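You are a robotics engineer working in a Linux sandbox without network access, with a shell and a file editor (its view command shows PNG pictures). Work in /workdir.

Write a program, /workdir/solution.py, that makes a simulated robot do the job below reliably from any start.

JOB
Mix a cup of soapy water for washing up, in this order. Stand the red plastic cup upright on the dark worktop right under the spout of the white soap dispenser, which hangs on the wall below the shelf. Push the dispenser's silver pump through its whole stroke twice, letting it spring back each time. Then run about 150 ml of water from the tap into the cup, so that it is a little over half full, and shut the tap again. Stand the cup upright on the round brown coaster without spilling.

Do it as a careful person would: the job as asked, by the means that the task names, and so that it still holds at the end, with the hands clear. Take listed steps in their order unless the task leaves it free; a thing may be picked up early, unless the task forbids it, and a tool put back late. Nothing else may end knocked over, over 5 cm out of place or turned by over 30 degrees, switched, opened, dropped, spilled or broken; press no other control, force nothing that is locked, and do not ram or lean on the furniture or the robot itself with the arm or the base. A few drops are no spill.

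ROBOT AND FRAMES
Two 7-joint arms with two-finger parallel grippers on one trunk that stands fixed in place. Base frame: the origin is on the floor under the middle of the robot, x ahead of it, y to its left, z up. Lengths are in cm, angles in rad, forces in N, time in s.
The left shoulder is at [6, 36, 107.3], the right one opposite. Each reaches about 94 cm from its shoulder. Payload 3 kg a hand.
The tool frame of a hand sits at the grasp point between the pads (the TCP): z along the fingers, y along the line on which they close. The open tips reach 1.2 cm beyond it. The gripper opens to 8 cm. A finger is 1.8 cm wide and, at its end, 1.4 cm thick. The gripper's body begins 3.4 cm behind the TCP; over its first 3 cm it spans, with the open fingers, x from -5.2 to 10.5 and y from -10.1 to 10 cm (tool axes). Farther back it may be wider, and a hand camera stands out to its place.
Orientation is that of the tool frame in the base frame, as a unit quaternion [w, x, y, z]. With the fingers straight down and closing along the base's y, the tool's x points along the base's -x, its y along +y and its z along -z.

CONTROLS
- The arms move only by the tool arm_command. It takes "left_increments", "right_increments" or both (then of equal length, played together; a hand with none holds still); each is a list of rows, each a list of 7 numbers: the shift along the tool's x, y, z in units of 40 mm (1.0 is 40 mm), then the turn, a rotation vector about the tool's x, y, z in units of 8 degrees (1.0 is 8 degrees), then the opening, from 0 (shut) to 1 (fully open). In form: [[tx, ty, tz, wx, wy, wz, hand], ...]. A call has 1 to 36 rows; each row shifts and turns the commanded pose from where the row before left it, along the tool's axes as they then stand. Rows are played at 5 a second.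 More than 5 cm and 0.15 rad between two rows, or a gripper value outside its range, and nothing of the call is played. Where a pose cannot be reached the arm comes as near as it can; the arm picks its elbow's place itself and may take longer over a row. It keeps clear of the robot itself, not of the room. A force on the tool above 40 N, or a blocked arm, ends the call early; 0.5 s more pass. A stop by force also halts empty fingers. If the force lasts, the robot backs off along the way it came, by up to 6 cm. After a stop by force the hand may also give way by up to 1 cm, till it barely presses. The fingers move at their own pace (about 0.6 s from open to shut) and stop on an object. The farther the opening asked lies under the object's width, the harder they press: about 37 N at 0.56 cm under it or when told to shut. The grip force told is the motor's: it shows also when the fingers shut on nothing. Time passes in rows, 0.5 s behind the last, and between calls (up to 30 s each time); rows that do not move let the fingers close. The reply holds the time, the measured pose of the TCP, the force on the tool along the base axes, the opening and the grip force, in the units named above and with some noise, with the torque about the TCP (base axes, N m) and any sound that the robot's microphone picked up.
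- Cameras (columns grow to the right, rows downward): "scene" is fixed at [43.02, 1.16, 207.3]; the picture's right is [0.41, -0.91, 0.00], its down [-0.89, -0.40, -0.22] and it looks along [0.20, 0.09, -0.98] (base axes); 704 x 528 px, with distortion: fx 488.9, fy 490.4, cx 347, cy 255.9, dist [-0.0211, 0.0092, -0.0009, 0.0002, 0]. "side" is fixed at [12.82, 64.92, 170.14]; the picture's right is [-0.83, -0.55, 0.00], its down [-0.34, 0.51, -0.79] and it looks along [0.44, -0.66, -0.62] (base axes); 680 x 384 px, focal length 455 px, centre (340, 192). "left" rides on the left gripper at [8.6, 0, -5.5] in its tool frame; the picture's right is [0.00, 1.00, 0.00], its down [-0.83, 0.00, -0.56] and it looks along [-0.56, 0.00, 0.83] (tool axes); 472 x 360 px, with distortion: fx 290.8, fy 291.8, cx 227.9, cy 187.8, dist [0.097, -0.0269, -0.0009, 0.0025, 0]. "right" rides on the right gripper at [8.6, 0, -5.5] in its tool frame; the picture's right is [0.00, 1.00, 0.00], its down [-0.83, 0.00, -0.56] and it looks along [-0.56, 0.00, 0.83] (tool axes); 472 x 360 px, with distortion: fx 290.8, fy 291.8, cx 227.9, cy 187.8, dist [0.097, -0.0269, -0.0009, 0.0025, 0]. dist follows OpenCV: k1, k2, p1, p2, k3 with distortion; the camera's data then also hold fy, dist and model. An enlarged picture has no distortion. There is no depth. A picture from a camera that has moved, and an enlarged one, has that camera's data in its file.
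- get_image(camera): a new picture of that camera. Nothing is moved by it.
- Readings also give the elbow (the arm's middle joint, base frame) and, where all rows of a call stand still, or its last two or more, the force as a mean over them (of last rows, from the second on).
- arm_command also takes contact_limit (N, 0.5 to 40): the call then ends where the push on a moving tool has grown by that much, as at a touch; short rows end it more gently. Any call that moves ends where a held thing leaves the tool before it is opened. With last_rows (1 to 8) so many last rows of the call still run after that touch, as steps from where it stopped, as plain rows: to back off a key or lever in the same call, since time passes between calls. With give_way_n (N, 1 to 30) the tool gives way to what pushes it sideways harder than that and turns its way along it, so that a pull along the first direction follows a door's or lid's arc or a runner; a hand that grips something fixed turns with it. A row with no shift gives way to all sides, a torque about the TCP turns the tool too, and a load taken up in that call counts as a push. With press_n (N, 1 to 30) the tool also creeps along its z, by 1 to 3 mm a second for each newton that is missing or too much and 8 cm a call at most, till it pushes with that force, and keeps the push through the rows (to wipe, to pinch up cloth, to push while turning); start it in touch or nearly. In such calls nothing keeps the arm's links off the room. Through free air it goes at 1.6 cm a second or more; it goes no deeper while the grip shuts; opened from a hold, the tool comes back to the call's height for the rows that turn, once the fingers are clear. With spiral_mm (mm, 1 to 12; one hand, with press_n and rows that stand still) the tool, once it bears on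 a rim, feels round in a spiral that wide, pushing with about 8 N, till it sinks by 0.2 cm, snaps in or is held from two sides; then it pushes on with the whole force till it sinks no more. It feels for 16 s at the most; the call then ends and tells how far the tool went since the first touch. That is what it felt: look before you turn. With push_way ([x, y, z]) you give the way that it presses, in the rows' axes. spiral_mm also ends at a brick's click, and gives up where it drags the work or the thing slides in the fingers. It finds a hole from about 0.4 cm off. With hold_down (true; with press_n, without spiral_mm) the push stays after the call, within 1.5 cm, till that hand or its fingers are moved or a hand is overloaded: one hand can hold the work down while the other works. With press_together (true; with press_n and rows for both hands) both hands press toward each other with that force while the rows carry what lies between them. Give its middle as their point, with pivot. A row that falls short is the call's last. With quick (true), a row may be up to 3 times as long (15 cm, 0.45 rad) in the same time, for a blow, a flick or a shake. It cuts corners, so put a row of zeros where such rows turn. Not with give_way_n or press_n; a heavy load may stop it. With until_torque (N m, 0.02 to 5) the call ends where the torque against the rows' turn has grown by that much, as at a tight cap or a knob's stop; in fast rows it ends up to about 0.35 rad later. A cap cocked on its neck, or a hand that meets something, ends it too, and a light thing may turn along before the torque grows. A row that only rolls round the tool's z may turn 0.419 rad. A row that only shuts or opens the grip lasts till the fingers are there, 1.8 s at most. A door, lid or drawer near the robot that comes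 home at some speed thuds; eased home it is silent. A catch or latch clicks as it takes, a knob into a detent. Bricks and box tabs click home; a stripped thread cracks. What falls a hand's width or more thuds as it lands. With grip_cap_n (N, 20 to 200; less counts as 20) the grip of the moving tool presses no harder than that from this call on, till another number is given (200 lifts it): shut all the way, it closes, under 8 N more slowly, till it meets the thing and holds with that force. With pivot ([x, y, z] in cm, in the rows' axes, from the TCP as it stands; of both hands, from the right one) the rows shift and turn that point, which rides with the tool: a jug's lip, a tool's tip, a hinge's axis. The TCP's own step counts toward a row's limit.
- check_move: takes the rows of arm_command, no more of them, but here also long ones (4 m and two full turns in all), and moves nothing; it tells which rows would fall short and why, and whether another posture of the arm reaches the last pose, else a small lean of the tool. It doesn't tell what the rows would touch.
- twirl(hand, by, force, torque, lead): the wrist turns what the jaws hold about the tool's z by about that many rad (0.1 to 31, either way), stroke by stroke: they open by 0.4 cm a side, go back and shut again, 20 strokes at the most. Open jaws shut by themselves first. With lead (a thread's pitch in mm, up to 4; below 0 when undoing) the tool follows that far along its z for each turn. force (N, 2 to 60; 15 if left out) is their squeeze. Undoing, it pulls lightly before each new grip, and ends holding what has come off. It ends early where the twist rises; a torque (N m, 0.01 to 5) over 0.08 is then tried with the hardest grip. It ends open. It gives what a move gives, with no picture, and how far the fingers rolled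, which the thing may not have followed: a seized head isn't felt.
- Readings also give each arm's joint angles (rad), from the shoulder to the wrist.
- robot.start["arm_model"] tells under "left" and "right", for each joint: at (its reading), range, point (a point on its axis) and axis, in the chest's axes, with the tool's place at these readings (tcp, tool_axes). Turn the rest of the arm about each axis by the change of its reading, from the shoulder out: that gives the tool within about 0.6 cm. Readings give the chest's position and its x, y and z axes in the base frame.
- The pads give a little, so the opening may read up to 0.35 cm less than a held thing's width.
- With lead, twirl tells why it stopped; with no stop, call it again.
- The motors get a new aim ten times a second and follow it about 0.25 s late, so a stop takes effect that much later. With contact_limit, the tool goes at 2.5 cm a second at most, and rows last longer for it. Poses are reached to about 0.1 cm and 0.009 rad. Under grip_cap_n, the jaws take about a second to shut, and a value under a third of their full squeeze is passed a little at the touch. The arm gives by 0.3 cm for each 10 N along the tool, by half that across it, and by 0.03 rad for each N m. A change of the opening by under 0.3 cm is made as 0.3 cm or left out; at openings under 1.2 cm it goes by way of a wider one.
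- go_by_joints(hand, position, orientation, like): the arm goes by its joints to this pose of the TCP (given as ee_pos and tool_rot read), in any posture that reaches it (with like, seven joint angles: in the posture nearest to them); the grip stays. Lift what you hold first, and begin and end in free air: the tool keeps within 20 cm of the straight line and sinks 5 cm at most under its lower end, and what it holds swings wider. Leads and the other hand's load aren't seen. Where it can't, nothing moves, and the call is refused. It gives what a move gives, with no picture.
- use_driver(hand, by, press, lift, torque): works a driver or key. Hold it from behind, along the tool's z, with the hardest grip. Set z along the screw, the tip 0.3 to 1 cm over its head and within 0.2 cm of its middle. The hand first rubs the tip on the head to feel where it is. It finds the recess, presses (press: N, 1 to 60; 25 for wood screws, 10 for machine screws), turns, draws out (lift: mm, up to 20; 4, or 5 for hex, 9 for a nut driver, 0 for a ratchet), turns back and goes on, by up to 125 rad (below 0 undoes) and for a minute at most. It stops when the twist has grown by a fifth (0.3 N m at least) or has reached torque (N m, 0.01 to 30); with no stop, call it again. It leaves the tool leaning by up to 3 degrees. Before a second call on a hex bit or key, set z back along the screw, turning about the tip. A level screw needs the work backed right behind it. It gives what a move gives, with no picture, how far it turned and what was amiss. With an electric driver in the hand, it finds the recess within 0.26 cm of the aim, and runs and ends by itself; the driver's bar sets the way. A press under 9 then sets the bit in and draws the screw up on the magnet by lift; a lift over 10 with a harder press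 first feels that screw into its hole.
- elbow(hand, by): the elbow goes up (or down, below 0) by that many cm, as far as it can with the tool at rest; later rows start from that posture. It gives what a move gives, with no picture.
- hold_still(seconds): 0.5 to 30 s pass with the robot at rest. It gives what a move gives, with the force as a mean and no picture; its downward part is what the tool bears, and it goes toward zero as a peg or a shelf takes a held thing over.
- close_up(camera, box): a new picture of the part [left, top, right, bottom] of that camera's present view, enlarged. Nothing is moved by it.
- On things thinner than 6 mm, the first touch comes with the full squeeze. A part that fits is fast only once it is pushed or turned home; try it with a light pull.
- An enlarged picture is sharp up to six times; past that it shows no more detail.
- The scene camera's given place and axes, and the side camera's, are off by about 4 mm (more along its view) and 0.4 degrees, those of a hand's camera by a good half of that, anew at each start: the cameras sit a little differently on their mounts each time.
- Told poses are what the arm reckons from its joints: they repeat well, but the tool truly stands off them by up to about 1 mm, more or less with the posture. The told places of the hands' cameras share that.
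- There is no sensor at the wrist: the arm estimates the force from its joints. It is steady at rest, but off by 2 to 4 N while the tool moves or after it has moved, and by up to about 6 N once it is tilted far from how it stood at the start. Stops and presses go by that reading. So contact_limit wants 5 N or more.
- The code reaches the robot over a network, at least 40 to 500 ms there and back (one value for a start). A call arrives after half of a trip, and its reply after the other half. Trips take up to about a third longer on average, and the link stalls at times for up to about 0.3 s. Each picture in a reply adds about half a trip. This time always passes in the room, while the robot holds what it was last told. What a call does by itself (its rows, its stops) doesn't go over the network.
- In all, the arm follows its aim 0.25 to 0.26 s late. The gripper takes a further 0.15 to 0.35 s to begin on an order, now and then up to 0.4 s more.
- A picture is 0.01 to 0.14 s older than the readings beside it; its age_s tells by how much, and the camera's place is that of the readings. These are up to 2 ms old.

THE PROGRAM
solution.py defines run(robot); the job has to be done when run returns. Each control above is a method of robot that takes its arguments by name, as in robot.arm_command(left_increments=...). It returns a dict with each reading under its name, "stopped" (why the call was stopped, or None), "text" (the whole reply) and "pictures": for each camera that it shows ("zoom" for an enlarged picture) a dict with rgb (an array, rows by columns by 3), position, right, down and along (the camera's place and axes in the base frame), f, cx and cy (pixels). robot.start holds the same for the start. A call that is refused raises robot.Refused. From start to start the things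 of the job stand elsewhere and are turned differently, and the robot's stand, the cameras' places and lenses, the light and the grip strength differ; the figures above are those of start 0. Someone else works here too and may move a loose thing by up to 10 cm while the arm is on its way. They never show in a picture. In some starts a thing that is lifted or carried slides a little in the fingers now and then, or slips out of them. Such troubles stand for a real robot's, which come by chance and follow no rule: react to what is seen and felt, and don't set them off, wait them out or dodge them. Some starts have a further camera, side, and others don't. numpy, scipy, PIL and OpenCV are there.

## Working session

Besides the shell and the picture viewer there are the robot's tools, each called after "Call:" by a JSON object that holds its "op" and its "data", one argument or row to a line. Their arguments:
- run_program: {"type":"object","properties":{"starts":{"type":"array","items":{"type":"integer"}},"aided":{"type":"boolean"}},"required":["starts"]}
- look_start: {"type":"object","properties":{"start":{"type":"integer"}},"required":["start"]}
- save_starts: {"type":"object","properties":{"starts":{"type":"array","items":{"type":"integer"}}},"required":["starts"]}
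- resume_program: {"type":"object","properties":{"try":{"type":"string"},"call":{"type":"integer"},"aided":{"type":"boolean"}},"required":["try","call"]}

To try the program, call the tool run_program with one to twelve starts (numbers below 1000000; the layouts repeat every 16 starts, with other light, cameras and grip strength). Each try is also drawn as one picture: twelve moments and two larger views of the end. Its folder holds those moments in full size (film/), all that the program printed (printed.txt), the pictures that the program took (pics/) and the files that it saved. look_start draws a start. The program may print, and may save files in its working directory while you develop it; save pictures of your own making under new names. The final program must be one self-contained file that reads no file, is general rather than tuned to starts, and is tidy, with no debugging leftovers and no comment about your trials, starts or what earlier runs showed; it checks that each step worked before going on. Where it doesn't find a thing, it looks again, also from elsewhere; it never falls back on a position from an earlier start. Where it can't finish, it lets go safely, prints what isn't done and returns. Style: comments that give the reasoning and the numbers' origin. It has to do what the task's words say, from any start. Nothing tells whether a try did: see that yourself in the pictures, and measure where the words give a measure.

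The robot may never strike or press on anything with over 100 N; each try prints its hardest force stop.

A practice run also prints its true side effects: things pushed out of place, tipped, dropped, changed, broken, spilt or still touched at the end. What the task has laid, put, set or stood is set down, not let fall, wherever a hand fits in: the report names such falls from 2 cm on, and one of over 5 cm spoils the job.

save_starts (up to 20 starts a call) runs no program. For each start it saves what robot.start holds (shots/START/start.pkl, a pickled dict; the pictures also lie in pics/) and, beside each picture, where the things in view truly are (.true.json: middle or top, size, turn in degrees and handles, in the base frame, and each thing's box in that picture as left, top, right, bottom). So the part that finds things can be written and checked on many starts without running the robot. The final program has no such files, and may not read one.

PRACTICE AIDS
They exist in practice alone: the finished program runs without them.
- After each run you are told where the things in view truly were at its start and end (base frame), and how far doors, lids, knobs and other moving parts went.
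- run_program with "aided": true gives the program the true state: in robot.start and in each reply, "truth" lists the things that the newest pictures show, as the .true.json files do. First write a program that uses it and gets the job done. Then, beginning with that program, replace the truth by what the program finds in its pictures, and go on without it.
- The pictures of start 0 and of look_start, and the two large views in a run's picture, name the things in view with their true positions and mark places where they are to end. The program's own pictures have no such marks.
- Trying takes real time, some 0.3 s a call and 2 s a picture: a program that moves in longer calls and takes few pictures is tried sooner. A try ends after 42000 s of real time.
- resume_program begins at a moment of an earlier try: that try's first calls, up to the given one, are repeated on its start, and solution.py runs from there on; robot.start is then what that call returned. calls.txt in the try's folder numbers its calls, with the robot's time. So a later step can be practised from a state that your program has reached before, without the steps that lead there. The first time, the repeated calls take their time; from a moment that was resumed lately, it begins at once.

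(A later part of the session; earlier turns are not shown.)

Call:
{"op": "run_program", "data": {
  "starts": [147,163,152,137,138,139,140,141,142,144,148,150]
}}

```text
start 147: the program ran to its end; ended at 438 s after 327 calls; force stops 0; side effects: none; picture: runs/033_start147/film.png
truly, at the start (base frame, cm): plastic cup middle [46.1, 10.5, 96.0], turned 65.0 degrees; spot under the soap dispenser top [73.0, 16.0, 91.0], turned -90.0 degrees; dish soap pump middle [74.4, 16.0, 121.9], slid to -0.0 (shut 0.0, open 1.1); coaster middle [72.8, 11.0, 91.3], turned -133.0 degrees; tumbler middle [72.6, 14.0, 161.6], turned -90.0 degrees; tumbler middle [72.6, 5.0, 161.6], turned -90.0 degrees
truly, at the end (base frame, cm): plastic cup middle [69.4, 10.2, 96.6], turned 64.0 degrees; spot under the soap dispenser top [73.0, 16.0, 91.0], turned -90.0 degrees; dish soap pump middle [74.4, 16.0, 121.9], slid to -0.0 (shut 0.0, open 1.1); coaster middle [69.5, 10.0, 91.3], turned -133.0 degrees; tap spout middle [70.0, -22.0, 118.2], turned to 0.0 degrees (shut 0.0, open 60.0); tumbler middle [72.6, 14.0, 161.6], turned -90.0 degrees; tumbler middle [72.6, 5.0, 161.6], turned -90.0 degrees; tap lever middle [77.8, -28.0, 98.2], turned to 0.0 degrees (shut 0.0, open 40.0)
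truly, parts that move: dish soap pump slides from 0 (shut) to 11 (open) mm: -0 at the start, -0 to 11 on the way, -0 at the end; tap spout turns from 0 (shut) to 60 (open) degrees: 0 at the start, 0 to 0 on the way, 0 at the end; tap lever turns from 0 (shut) to 40 (open) degrees: 0 at the start, 0 to 4.7 on the way, 0 at the end
Taking a fresh grip: the cup slid in the fingers.
The last look shows 142 ml.
The cup of soapy water stands on the coaster.

start 163: the program ran to its end; ended at 440 s after 279 calls; force stops 0; side effects: none; picture: runs/033_start163/film.png
truly, at the start (base frame, cm): plastic cup middle [46.1, 10.5, 96.0], turned 65.0 degrees; spot under the soap dispenser top [73.0, 16.0, 91.0], turned -90.0 degrees; dish soap pump middle [74.4, 16.0, 121.9], slid to -0.0 (shut 0.0, open 1.1); coaster middle [72.8, 11.0, 91.3], turned -132.0 degrees; tumbler middle [72.6, 23.0, 161.6], turned -90.0 degrees; tumbler middle [72.6, 14.0, 161.6], turned -90.0 degrees; kitchen timer middle [70.6, 33.0, 158.7], turned -90.0 degrees; dial middle [70.6, 33.0, 161.8], turned to 0.0 degrees (shut 0.0, open 355.0); tumbler middle [72.6, 5.0, 161.6], turned -90.0 degrees; tap spout middle [70.0, -22.0, 118.2], turned to 0.0 degrees (shut 0.0, open 60.0)
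truly, at the end (base frame, cm): plastic cup middle [75.2, 10.1, 96.6], turned 65.0 degrees; spot under the soap dispenser top [73.0, 16.0, 91.0], turned -90.0 degrees; dish soap pump middle [74.4, 16.0, 121.9], slid to -0.0 (shut 0.0, open 1.1); coaster middle [75.6, 10.2, 91.3], turned -132.0 degrees; tap spout middle [70.0, -22.0, 118.2], turned to 0.0 degrees (shut 0.0, open 60.0); tumbler middle [72.6, 14.0, 161.6], turned -90.0 degrees; tumbler middle [72.6, 23.0, 161.6], turned -90.0 degrees; tumbler middle [72.6, 5.0, 161.6], turned -90.0 degrees; kitchen timer middle [70.6, 33.0, 158.7], turned -90.0 degrees; tap lever middle [77.8, -28.0, 98.2], turned to 0.0 degrees (shut 0.0, open 40.0); dial middle [70.6, 33.0, 161.8], turned to 0.0 degrees (shut 0.0, open 355.0); sponge middle [40.0, 31.2, 92.6]
truly, parts that move: dish soap pump slides from 0 (shut) to 11 (open) mm: -0 at the start, -0 to 11 on the way, -0 at the end; dial turns from 0 (shut) to 355 (open) degrees: 0 at the start, 0 to 0 on the way, 0 at the end; tap spout turns from 0 (shut) to 60 (open) degrees: 0 at the start, 0 to 0 on the way, 0 at the end; tap lever turns from 0 (shut) to 40 (open) degrees: 0 at the start, 0 to 4.2 on the way, 0 at the end
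The last look shows 149 ml.
The cup of soapy water stands on the coaster.

start 152: the program ran to its end; ended at 400 s after 296 calls; force stops 0; side effects: none; picture: runs/033_start152/film.png
truly, at the start (base frame, cm): plastic cup middle [35.1, 11.3, 96.0], turned -23.0 degrees; spot under the soap dispenser top [73.0, 16.0, 91.0], turned -90.0 degrees; dish soap pump middle [74.4, 16.0, 121.9], slid to -0.0 (shut 0.0, open 1.1); coaster middle [78.1, 17.3, 91.3], turned 13.0 degrees; kitchen timer middle [70.6, 33.0, 158.7], turned -90.0 degrees; tumbler middle [72.6, 23.0, 161.6], turned -90.0 degrees; dial middle [70.6, 33.0, 161.8], turned to 0.0 degrees (shut 0.0, open 355.0); tap spout middle [70.0, -22.0, 118.2], turned to 0.0 degrees (shut 0.0, open 60.0); tumbler middle [72.6, 14.0, 161.6], turned -90.0 degrees; tumbler middle [72.6, 5.0, 161.6], turned -90.0 degrees; spice jar middle [72.6, 44.0, 162.0], turned -90.0 degrees; salt shaker middle [70.6, 52.0, 161.4], turned -90.0 degrees
truly, at the end (base frame, cm): plastic cup middle [79.0, 20.3, 96.6], turned -3.0 degrees; spot under the soap dispenser top [73.0, 16.0, 91.0], turned -90.0 degrees; dish soap pump middle [74.4, 16.0, 121.9], slid to -0.0 (shut 0.0, open 1.1); coaster middle [79.0, 20.5, 91.3], turned 13.0 degrees; tap spout middle [70.0, -22.0, 118.2], turned to -0.0 degrees (shut 0.0, open 60.0); tumbler middle [72.6, 14.0, 161.6], turned -90.0 degrees; tumbler middle [72.6, 23.0, 161.6], turned -90.0 degrees; tumbler middle [72.6, 5.0, 161.6], turned -90.0 degrees; kitchen timer middle [70.6, 33.0, 158.7], turned -90.0 degrees; tap lever middle [77.8, -28.0, 98.2], turned to 0.0 degrees (shut 0.0, open 40.0); dial middle [70.6, 33.0, 161.8], turned to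 0.0 degrees (shut 0.0, open 355.0); sponge middle [46.3, 28.0, 92.6]
truly, parts that move: dish soap pump slides from 0 (shut) to 11 (open) mm: -0 at the start, -0 to 11 on the way, -0 at the end; dial turns from 0 (shut) to 355 (open) degrees: 0 at the start, 0 to 0 on the way, 0 at the end; tap spout turns from 0 (shut) to 60 (open) degrees: 0 at the start, 0 to 0 on the way, -0 at the end; tap lever turns from 0 (shut) to 40 (open) degrees: 0 at the start, 0 to 5 on the way, 0 at the end; top sink unit drawer slides from 0 (shut) to 475 (open) mm: 0 at the start, 0 to 0 on the way, 0 at the end
The last look shows 149 ml.
The cup of soapy water stands on the coaster.

start 137: the program ran to its end; ended at 434 s after 305 calls; force stops 0; side effects: none; picture: runs/033_start137/film.png
truly, at the start (base frame, cm): plastic cup middle [44.2, 16.5, 96.0], turned -90.0 degrees; spot under the soap dispenser top [83.0, 21.0, 91.0], turned -90.0 degrees; dish soap pump middle [84.4, 21.0, 121.9], slid to -0.0 (shut 0.0, open 1.1); coaster middle [59.4, 24.9, 91.3], turned 124.0 degrees
truly, at the end (base frame, cm): plastic cup middle [59.2, 24.7, 96.6], turned -61.0 degrees; spot under the soap dispenser top [83.0, 21.0, 91.0], turned -90.0 degrees; dish soap pump middle [84.4, 21.0, 121.9], slid to -0.0 (shut 0.0, open 1.1); coaster middle [59.4, 24.9, 91.3], turned 124.0 degrees; tap spout middle [80.0, -17.0, 118.2], turned to 0.0 degrees (shut 0.0, open 60.0); tumbler middle [82.6, 19.0, 161.6], turned -90.0 degrees; tumbler middle [82.6, 28.0, 161.6], turned -90.0 degrees; tumbler middle [82.6, 10.0, 161.6], turned -90.0 degrees; tap lever middle [87.8, -23.0, 98.2], turned to 0.0 degrees (shut 0.0, open 40.0); kitchen timer middle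 [80.6, 38.0, 158.7], turned -90.0 degrees; dial middle [80.6, 38.0, 161.8], turned to 0.0 degrees (shut 0.0, open 355.0); ice tub lid middle [62.0, -75.0, 94.3], turned -90.0 degrees; sponge middle [45.3, 33.0, 92.6]
truly, parts that move: dish soap pump slides from 0 (shut) to 11 (open) mm: -0 at the start, -0 to 11 on the way, -0 at the end; tap spout turns from 0 (shut) to 60 (open) degrees: 0 at the start, 0 to 0 on the way, 0 at the end; tap lever turns from 0 (shut) to 40 (open) degrees: 0 at the start, 0 to 4.3 on the way, 0 at the end; dial turns from 0 (shut) to 355 (open) degrees: 0 at the start, 0 to 0 on the way, 0 at the end
The last look shows 143 ml.
The cup of soapy water stands on the coaster.

start 138: the program ran to its end; ended at 295 s after 245 calls; force stops 0; side effects: none; picture: runs/033_start138/film.png
truly, at the start (base frame, cm): plastic cup middle [48.0, 10.7, 96.0], turned -81.0 degrees; spot under the soap dispenser top [78.0, 16.0, 91.0], turned -90.0 degrees; dish soap pump middle [79.4, 16.0, 121.9], slid to -0.0 (shut 0.0, open 1.1); coaster middle [74.5, 13.7, 91.3], turned 118.0 degrees; tap spout middle [75.0, -22.0, 118.2], turned to 0.0 degrees (shut 0.0, open 60.0); kitchen timer middle [75.6, 33.0, 158.7], turned -90.0 degrees; dial middle [75.6, 33.0, 161.8], turned to 0.0 degrees (shut 0.0, open 355.0); tumbler middle [77.6, 23.0, 161.6], turned -90.0 degrees; tumbler middle [77.6, 14.0, 161.6], turned -90.0 degrees; tumbler middle [77.6, 5.0, 161.6], turned -90.0 degrees
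truly, at the end (base frame, cm): plastic cup middle [71.6, 12.0, 96.6], turned -81.0 degrees; spot under the soap dispenser top [78.0, 16.0, 91.0], turned -90.0 degrees; dish soap pump middle [79.4, 16.0, 121.9], slid to -0.0 (shut 0.0, open 1.1); coaster middle [71.5, 11.8, 91.3], turned 116.0 degrees; tap spout middle [75.0, -22.0, 118.2], turned to -0.0 degrees (shut 0.0, open 60.0); tumbler middle [77.6, 14.0, 161.6], turned -90.0 degrees; tumbler middle [77.6, 23.0, 161.6], turned -90.0 degrees; tumbler middle [77.6, 5.0, 161.6], turned -90.0 degrees; tap lever middle [82.8, -28.0, 98.2], turned to 0.0 degrees (shut 0.0, open 40.0); kitchen timer middle [75.6, 33.0, 158.7], turned -90.0 degrees; sponge middle [52.0, 28.0, 92.6]; dial middle [75.6, 33.0, 161.8], turned to 0.0 degrees (shut 0.0, open 355.0)
truly, parts that move: dish soap pump slides from 0 (shut) to 11 (open) mm: -0 at the start, -0 to 11 on the way, -0 at the end; tap spout turns from 0 (shut) to 60 (open) degrees: 0 at the start, 0 to 0 on the way, -0 at the end; dial turns from 0 (shut) to 355 (open) degrees: 0 at the start, 0 to 0 on the way, 0 at the end; tap lever turns from 0 (shut) to 40 (open) degrees: 0 at the start, 0 to 4.9 on the way, 0 at the end
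The last look shows 141 ml.
The cup of soapy water stands on the coaster.

start 139: the program ran to its end; ended at 355 s after 269 calls; force stops 0; side effects: none; picture: runs/033_start139/film.png
truly, at the start (base frame, cm): plastic cup middle [34.6, 14.5, 96.0], turned -113.0 degrees; spot under the soap dispenser top [73.0, 16.0, 91.0], turned -90.0 degrees; dish soap pump middle [74.4, 16.0, 121.9], slid to -0.0 (shut 0.0, open 1.1); coaster middle [53.0, 16.0, 91.3], turned -147.0 degrees; tumbler middle [72.6, 14.0, 161.6], turned -90.0 degrees; tap spout middle [70.0, -22.0, 118.2], turned to 0.0 degrees (shut 0.0, open 60.0); tumbler middle [72.6, 5.0, 161.6], turned -90.0 degrees
truly, at the end (base frame, cm): plastic cup middle [52.7, 16.0, 96.6], turned -113.0 degrees; spot under the soap dispenser top [73.0, 16.0, 91.0], turned -90.0 degrees; dish soap pump middle [74.4, 16.0, 121.9], slid to -0.0 (shut 0.0, open 1.1); coaster middle [53.0, 16.0, 91.3], turned -148.0 degrees; tap spout middle [70.0, -22.0, 118.2], turned to -0.0 degrees (shut 0.0, open 60.0); tumbler middle [72.6, 14.0, 161.6], turned -90.0 degrees; tumbler middle [72.6, 5.0, 161.6], turned -90.0 degrees; tap lever middle [77.8, -28.0, 98.2], turned to 0.0 degrees (shut 0.0, open 40.0); sponge middle [37.5, 28.0, 92.6]
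truly, parts that move: dish soap pump slides from 0 (shut) to 11 (open) mm: -0 at the start, -0 to 11 on the way, -0 at the end; tap spout turns from 0 (shut) to 60 (open) degrees: 0 at the start, 0 to 0 on the way, -0 at the end; tap lever turns from 0 (shut) to 40 (open) degrees: 0 at the start, 0 to 4.2 on the way, 0 at the end
The last look shows 148 ml.
The cup of soapy water stands on the coaster.

start 140: the program ran to its end; ended at 447 s after 262 calls; force stops 0; side effects: none; picture: runs/033_start140/film.png
truly, at the start (base frame, cm): plastic cup middle [44.4, 14.1, 96.0], turned 142.0 degrees; spot under the soap dispenser top [78.0, 21.0, 91.0], turned -90.0 degrees; dish soap pump middle [79.4, 21.0, 121.9], slid to -0.0 (shut 0.0, open 1.1); coaster middle [57.9, 19.7, 91.3], turned 94.0 degrees; tumbler middle [77.6, 19.0, 161.6], turned -90.0 degrees; tumbler middle [77.6, 10.0, 161.6], turned -90.0 degrees; tumbler middle [77.6, 28.0, 161.6], turned -90.0 degrees
truly, at the end (base frame, cm): plastic cup middle [57.5, 19.7, 96.6], turned 142.0 degrees; spot under the soap dispenser top [78.0, 21.0, 91.0], turned -90.0 degrees; dish soap pump middle [79.4, 21.0, 121.9], slid to -0.0 (shut 0.0, open 1.1); coaster middle [57.9, 19.7, 91.3], turned 94.0 degrees; tap spout middle [75.0, -17.0, 118.2], turned to 0.0 degrees (shut 0.0, open 60.0); tumbler middle [77.6, 19.0, 161.6], turned -90.0 degrees; tumbler middle [77.6, 28.0, 161.6], turned -90.0 degrees; tumbler middle [77.6, 10.0, 161.6], turned -90.0 degrees; tap lever middle [82.8, -23.0, 98.2], turned to 0.0 degrees (shut 0.0, open 40.0); kitchen timer middle [75.6, 38.0, 158.7], turned -90.0 degrees; dial middle [75.6, 38.0, 161.8], turned to 0.0 degrees (shut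 0.0, open 355.0); sponge middle [48.3, 33.0, 92.6]; ice tub lid middle [57.0, -75.0, 94.3], turned -90.0 degrees
truly, parts that move: dish soap pump slides from 0 (shut) to 11 (open) mm: -0 at the start, -0 to 11 on the way, -0 at the end; tap spout turns from 0 (shut) to 60 (open) degrees: 0 at the start, 0 to 0 on the way, 0 at the end; tap lever turns from 0 (shut) to 40 (open) degrees: 0 at the start, 0 to 3.7 on the way, 0 at the end; dial turns from 0 (shut) to 355 (open) degrees: 0 at the start, 0 to 0 on the way, 0 at the end
The last look shows 157 ml.
The cup of soapy water stands on the coaster.

start 141: the program ran to its end; ended at 418 s after 275 calls; force stops 0; side effects: none; picture: runs/033_start141/film.png
truly, at the start (base frame, cm): plastic cup middle [27.0, 18.5, 96.0], turned 71.0 degrees; spot under the soap dispenser top [73.0, 26.0, 91.0], turned -90.0 degrees; dish soap pump middle [74.4, 26.0, 121.9], slid to -0.0 (shut 0.0, open 1.1); coaster middle [53.8, 31.6, 91.3], turned 171.0 degrees; tap spout middle [70.0, -12.0, 118.2], turned to 0.0 degrees (shut 0.0, open 60.0); tumbler middle [72.6, 15.0, 161.6], turned -90.0 degrees
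truly, at the end (base frame, cm): plastic cup middle [54.0, 31.8, 96.6], turned 70.0 degrees; spot under the soap dispenser top [73.0, 26.0, 91.0], turned -90.0 degrees; dish soap pump middle [74.4, 26.0, 121.9], slid to -0.0 (shut 0.0, open 1.1); coaster middle [53.8, 31.6, 91.3], turned 171.0 degrees; tap spout middle [70.0, -12.0, 118.2], turned to -0.0 degrees (shut 0.0, open 60.0); tumbler middle [72.6, 15.0, 161.6], turned -90.0 degrees; tap lever middle [77.8, -18.0, 98.2], turned to 0.0 degrees (shut 0.0, open 40.0); ice tub lid middle [52.0, -70.0, 94.3], turned -90.0 degrees; sponge middle [33.1, 38.0, 92.6]
truly, parts that move: dish soap pump slides from 0 (shut) to 11 (open) mm: -0 at the start, -0 to 11 on the way, -0 at the end; tap spout turns from 0 (shut) to 60 (open) degrees: 0 at the start, 0 to 0 on the way, -0 at the end; tap lever turns from 0 (shut) to 40 (open) degrees: 0 at the start, 0 to 4.1 on the way, 0 at the end
The last look shows 146 ml.
The cup of soapy water stands on the coaster.

start 142: the program ran to its end; ended at 392 s after 266 calls; force stops 0; side effects: none; picture: runs/033_start142/film.png
truly, at the start (base frame, cm): plastic cup middle [36.7, 17.8, 96.0], turned -34.0 degrees; spot under the soap dispenser top [73.0, 21.0, 91.0], turned -90.0 degrees; dish soap pump middle [74.4, 21.0, 121.9], slid to -0.0 (shut 0.0, open 1.1); coaster middle [53.5, 17.1, 91.3], turned -68.0 degrees; tap spout middle [70.0, -17.0, 118.2], turned to 0.0 degrees (shut 0.0, open 60.0); tumbler middle [72.6, 19.0, 161.6], turned -90.0 degrees; tumbler middle [72.6, 10.0, 161.6], turned -90.0 degrees
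truly, at the end (base frame, cm): plastic cup middle [53.2, 17.1, 96.6], turned -44.0 degrees; spot under the soap dispenser top [73.0, 21.0, 91.0], turned -90.0 degrees; dish soap pump middle [74.4, 21.0, 121.9], slid to -0.0 (shut 0.0, open 1.1); coaster middle [53.5, 17.1, 91.3], turned -68.0 degrees; tap spout middle [70.0, -17.0, 118.2], turned to -0.0 degrees (shut 0.0, open 60.0); tumbler middle [72.6, 19.0, 161.6], turned -90.0 degrees; tumbler middle [72.6, 10.0, 161.6], turned -90.0 degrees; tap lever middle [77.8, -23.0, 98.2], turned to 0.0 degrees (shut 0.0, open 40.0); sponge middle [35.6, 33.0, 92.6]
truly, parts that move: dish soap pump slides from 0 (shut) to 11 (open) mm: -0 at the start, -0 to 11 on the way, -0 at the end; tap spout turns from 0 (shut) to 60 (open) degrees: 0 at the start, 0 to 0 on the way, -0 at the end; tap lever turns from 0 (shut) to 40 (open) degrees: 0 at the start, 0 to 4.4 on the way, 0 at the end
The last look shows 151 ml.
The cup of soapy water stands on the coaster.

start 144: the program ran to its end; ended at 353 s after 268 calls; force stops 0; side effects: none; picture: runs/033_start144/film.png
truly, at the start (base frame, cm): plastic cup middle [44.4, 17.7, 96.0], turned 91.0 degrees; spot under the soap dispenser top [78.0, 21.0, 91.0], turned -90.0 degrees; dish soap pump middle [79.4, 21.0, 121.9], slid to -0.0 (shut 0.0, open 1.1); coaster middle [62.9, 25.2, 91.3], turned 157.0 degrees; tumbler middle [77.6, 19.0, 161.6], turned -90.0 degrees; tumbler middle [77.6, 10.0, 161.6], turned -90.0 degrees
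truly, at the end (base frame, cm): plastic cup middle [62.5, 25.0, 96.6], turned 118.0 degrees; spot under the soap dispenser top [78.0, 21.0, 91.0], turned -90.0 degrees; dish soap pump middle [79.4, 21.0, 121.9], slid to -0.0 (shut 0.0, open 1.1); coaster middle [62.9, 25.2, 91.3], turned 157.0 degrees; tap spout middle [75.0, -17.0, 118.2], turned to 0.0 degrees (shut 0.0, open 60.0); tumbler middle [77.6, 19.0, 161.6], turned -90.0 degrees; tumbler middle [77.6, 10.0, 161.6], turned -90.0 degrees; tap lever middle [82.8, -23.0, 98.2], turned to 0.0 degrees (shut 0.0, open 40.0); sponge middle [51.6, 33.0, 92.6]; ice tub lid middle [57.0, -75.0, 94.3], turned -90.0 degrees
truly, parts that move: dish soap pump slides from 0 (shut) to 11 (open) mm: -0 at the start, -0 to 11 on the way, -0 at the end; tap spout turns from 0 (shut) to 60 (open) degrees: 0 at the start, 0 to 0 on the way, 0 at the end; tap lever turns from 0 (shut) to 40 (open) degrees: 0 at the start, 0 to 4.6 on the way, 0 at the end; top sink unit drawer slides from 0 (shut) to 475 (open) mm: 0 at the start, 0 to 0 on the way, 0 at the end
The last look shows 141 ml.
The cup of soapy water stands on the coaster.

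start 148: the program ran to its end; ended at 321 s after 257 calls; force stops 0; side effects: none; picture: runs/033_start148/film.png
truly, at the start (base frame, cm): plastic cup middle [40.7, 27.6, 96.0], turned 3.0 degrees; spot under the soap dispenser top [73.0, 26.0, 91.0], turned -90.0 degrees; dish soap pump middle [74.4, 26.0, 121.9], slid to -0.0 (shut 0.0, open 1.1); coaster middle [52.6, 19.0, 91.5], turned -5.0 degrees; tumbler middle [72.6, 15.0, 161.6], turned -90.0 degrees; tap spout middle [70.0, -12.0, 118.2], turned to 0.0 degrees (shut 0.0, open 60.0)
truly, at the end (base frame, cm): plastic cup middle [52.1, 19.1, 96.8], turned -17.0 degrees; spot under the soap dispenser top [73.0, 26.0, 91.0], turned -90.0 degrees; dish soap pump middle [74.4, 26.0, 121.9], slid to -0.0 (shut 0.0, open 1.1); coaster middle [52.6, 19.0, 91.5], turned -5.0 degrees; tap spout middle [70.0, -12.0, 118.2], turned to 0.0 degrees (shut 0.0, open 60.0); tumbler middle [72.6, 15.0, 161.6], turned -90.0 degrees; tap lever middle [77.8, -18.0, 98.2], turned to 0.0 degrees (shut 0.0, open 40.0); sponge middle [44.0, 38.0, 92.6]
truly, parts that move: dish soap pump slides from 0 (shut) to 11 (open) mm: -0 at the start, -0 to 11 on the way, -0 at the end; tap spout turns from 0 (shut) to 60 (open) degrees: 0 at the start, 0 to 0 on the way, 0 at the end; tap lever turns from 0 (shut) to 40 (open) degrees: 0 at the start, 0 to 5.1 on the way, 0 at the end
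The last look shows 138 ml.
The cup of soapy water stands on the coaster.

start 150: the program ran to its end; ended at 467 s after 326 calls; force stops 0; side effects: none; picture: runs/033_start150/film.png
truly, at the start (base frame, cm): plastic cup middle [36.6, 18.9, 96.0], turned -73.0 degrees; spot under the soap dispenser top [83.0, 11.0, 91.0], turned -90.0 degrees; dish soap pump middle [84.4, 11.0, 121.9], slid to -0.0 (shut 0.0, open 1.1); coaster middle [77.2, 9.0, 91.3], turned -3.0 degrees; tap spout middle [80.0, -27.0, 118.2], turned to 0.0 degrees (shut 0.0, open 60.0); tumbler middle [82.6, 18.0, 161.6], turned -90.0 degrees; tumbler middle [82.6, 9.0, 161.6], turned -90.0 degrees; tumbler middle [82.6, 0.0, 161.6], turned -90.0 degrees
truly, at the end (base frame, cm): plastic cup middle [75.1, 8.2, 96.6], turned -121.0 degrees; spot under the soap dispenser top [83.0, 11.0, 91.0], turned -90.0 degrees; dish soap pump middle [84.4, 11.0, 121.9], slid to -0.0 (shut 0.0, open 1.1); coaster middle [75.5, 8.3, 91.3], turned -4.0 degrees; tap spout middle [80.0, -27.0, 118.2], turned to -0.0 degrees (shut 0.0, open 60.0); tumbler middle [82.6, 9.0, 161.6], turned -90.0 degrees; tumbler middle [82.6, 18.0, 161.6], turned -90.0 degrees; tumbler middle [82.6, 0.0, 161.6], turned -90.0 degrees; tap lever middle [87.8, -33.0, 98.2], turned to 0.0 degrees (shut 0.0, open 40.0); sponge middle [47.3, 23.0, 92.6]; ice tub lid middle [62.0, -85.0, 94.3], turned -90.0 degrees
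truly, parts that move: dish soap pump slides from 0 (shut) to 11 (open) mm: -0 at the start, -0 to 11 on the way, -0 at the end; tap spout turns from 0 (shut) to 60 (open) degrees: 0 at the start, 0 to 0 on the way, -0 at the end; tap lever turns from 0 (shut) to 40 (open) degrees: 0 at the start, 0 to 5.2 on the way, 0 at the end; top sink unit drawer slides from 0 (shut) to 475 (open) mm: 0 at the start, 0 to 0 on the way, 0 at the end
The last look shows 149 ml.
The cup of soapy water stands on the coaster.
```

```bash
cd /workdir; md5sum solution.py runs/033_start150/solution.py; python3 - <<'E'
import glob
from PIL import Image,ImageDraw
W=Image.new('RGB',(4*400,3*305))
for i,r in enumerate(sorted(glob.glob('runs/033_*'))):
    m=Image.open(sorted(glob.glob(r+'/pics/*_left.png'))[-1]).convert('RGB').resize((400,305),Image.LANCZOS)
    ImageDraw.Draw(m).text((4,4),r[-3:],fill=(255,255,0)); W.paste(m,((i%4)*400,(i//4)*305))
W.save('/tmp/ends.png')
E
```

```text
30c1acbe2426b1dfeb23159c9ed0e0eb  solution.py
30c1acbe2426b1dfeb23159c9ed0e0eb  runs/033_start150/solution.py
```

View /tmp/ends.png

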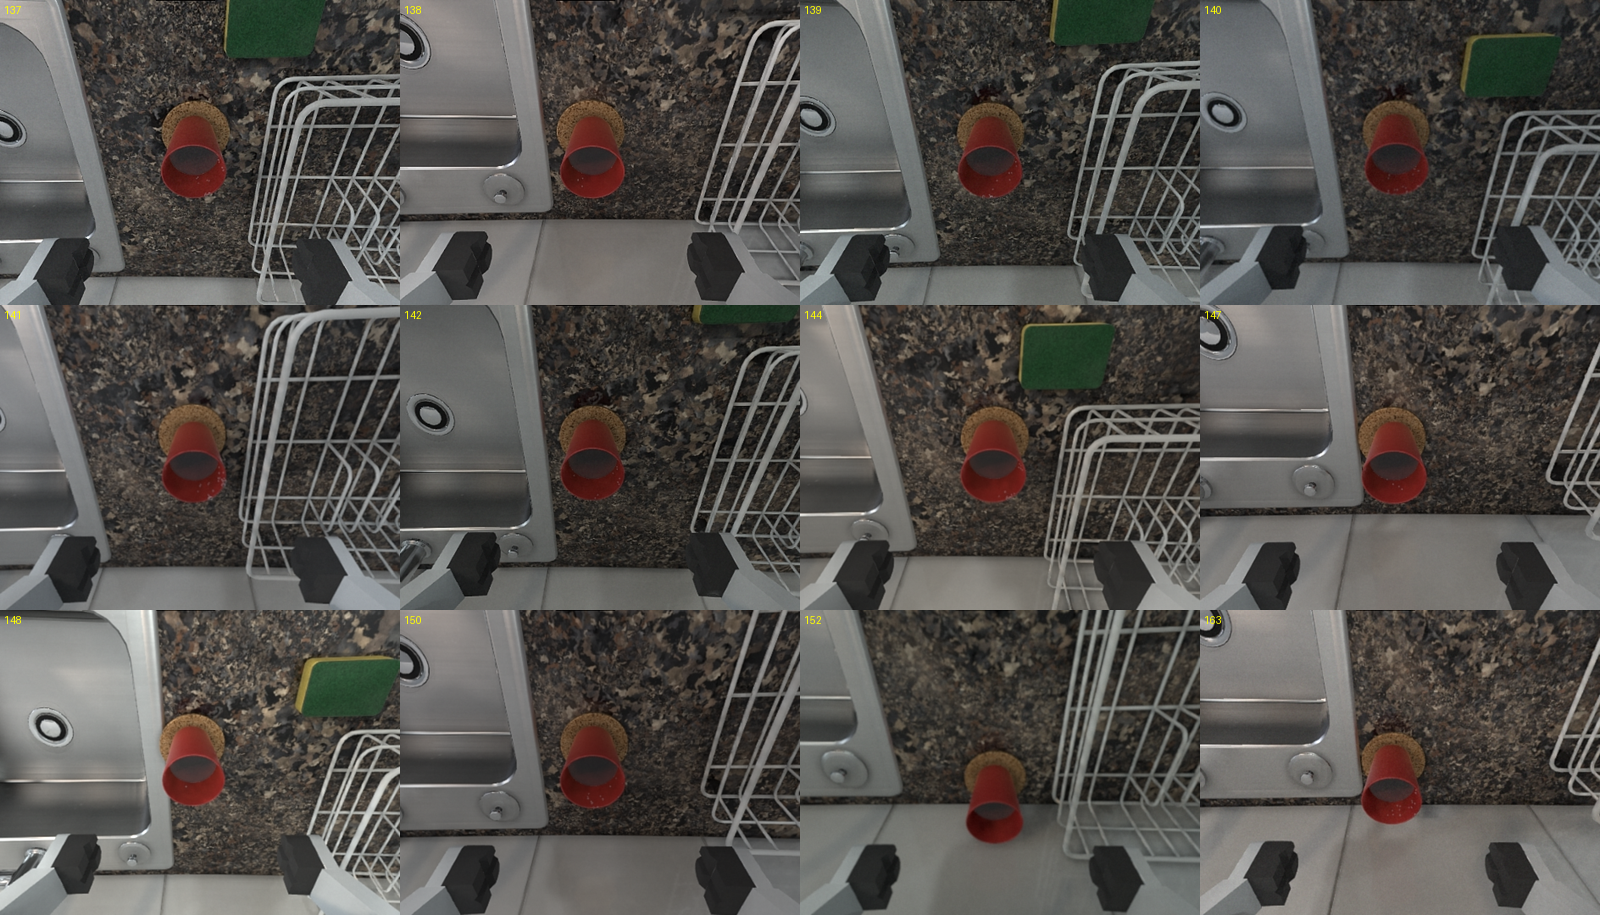

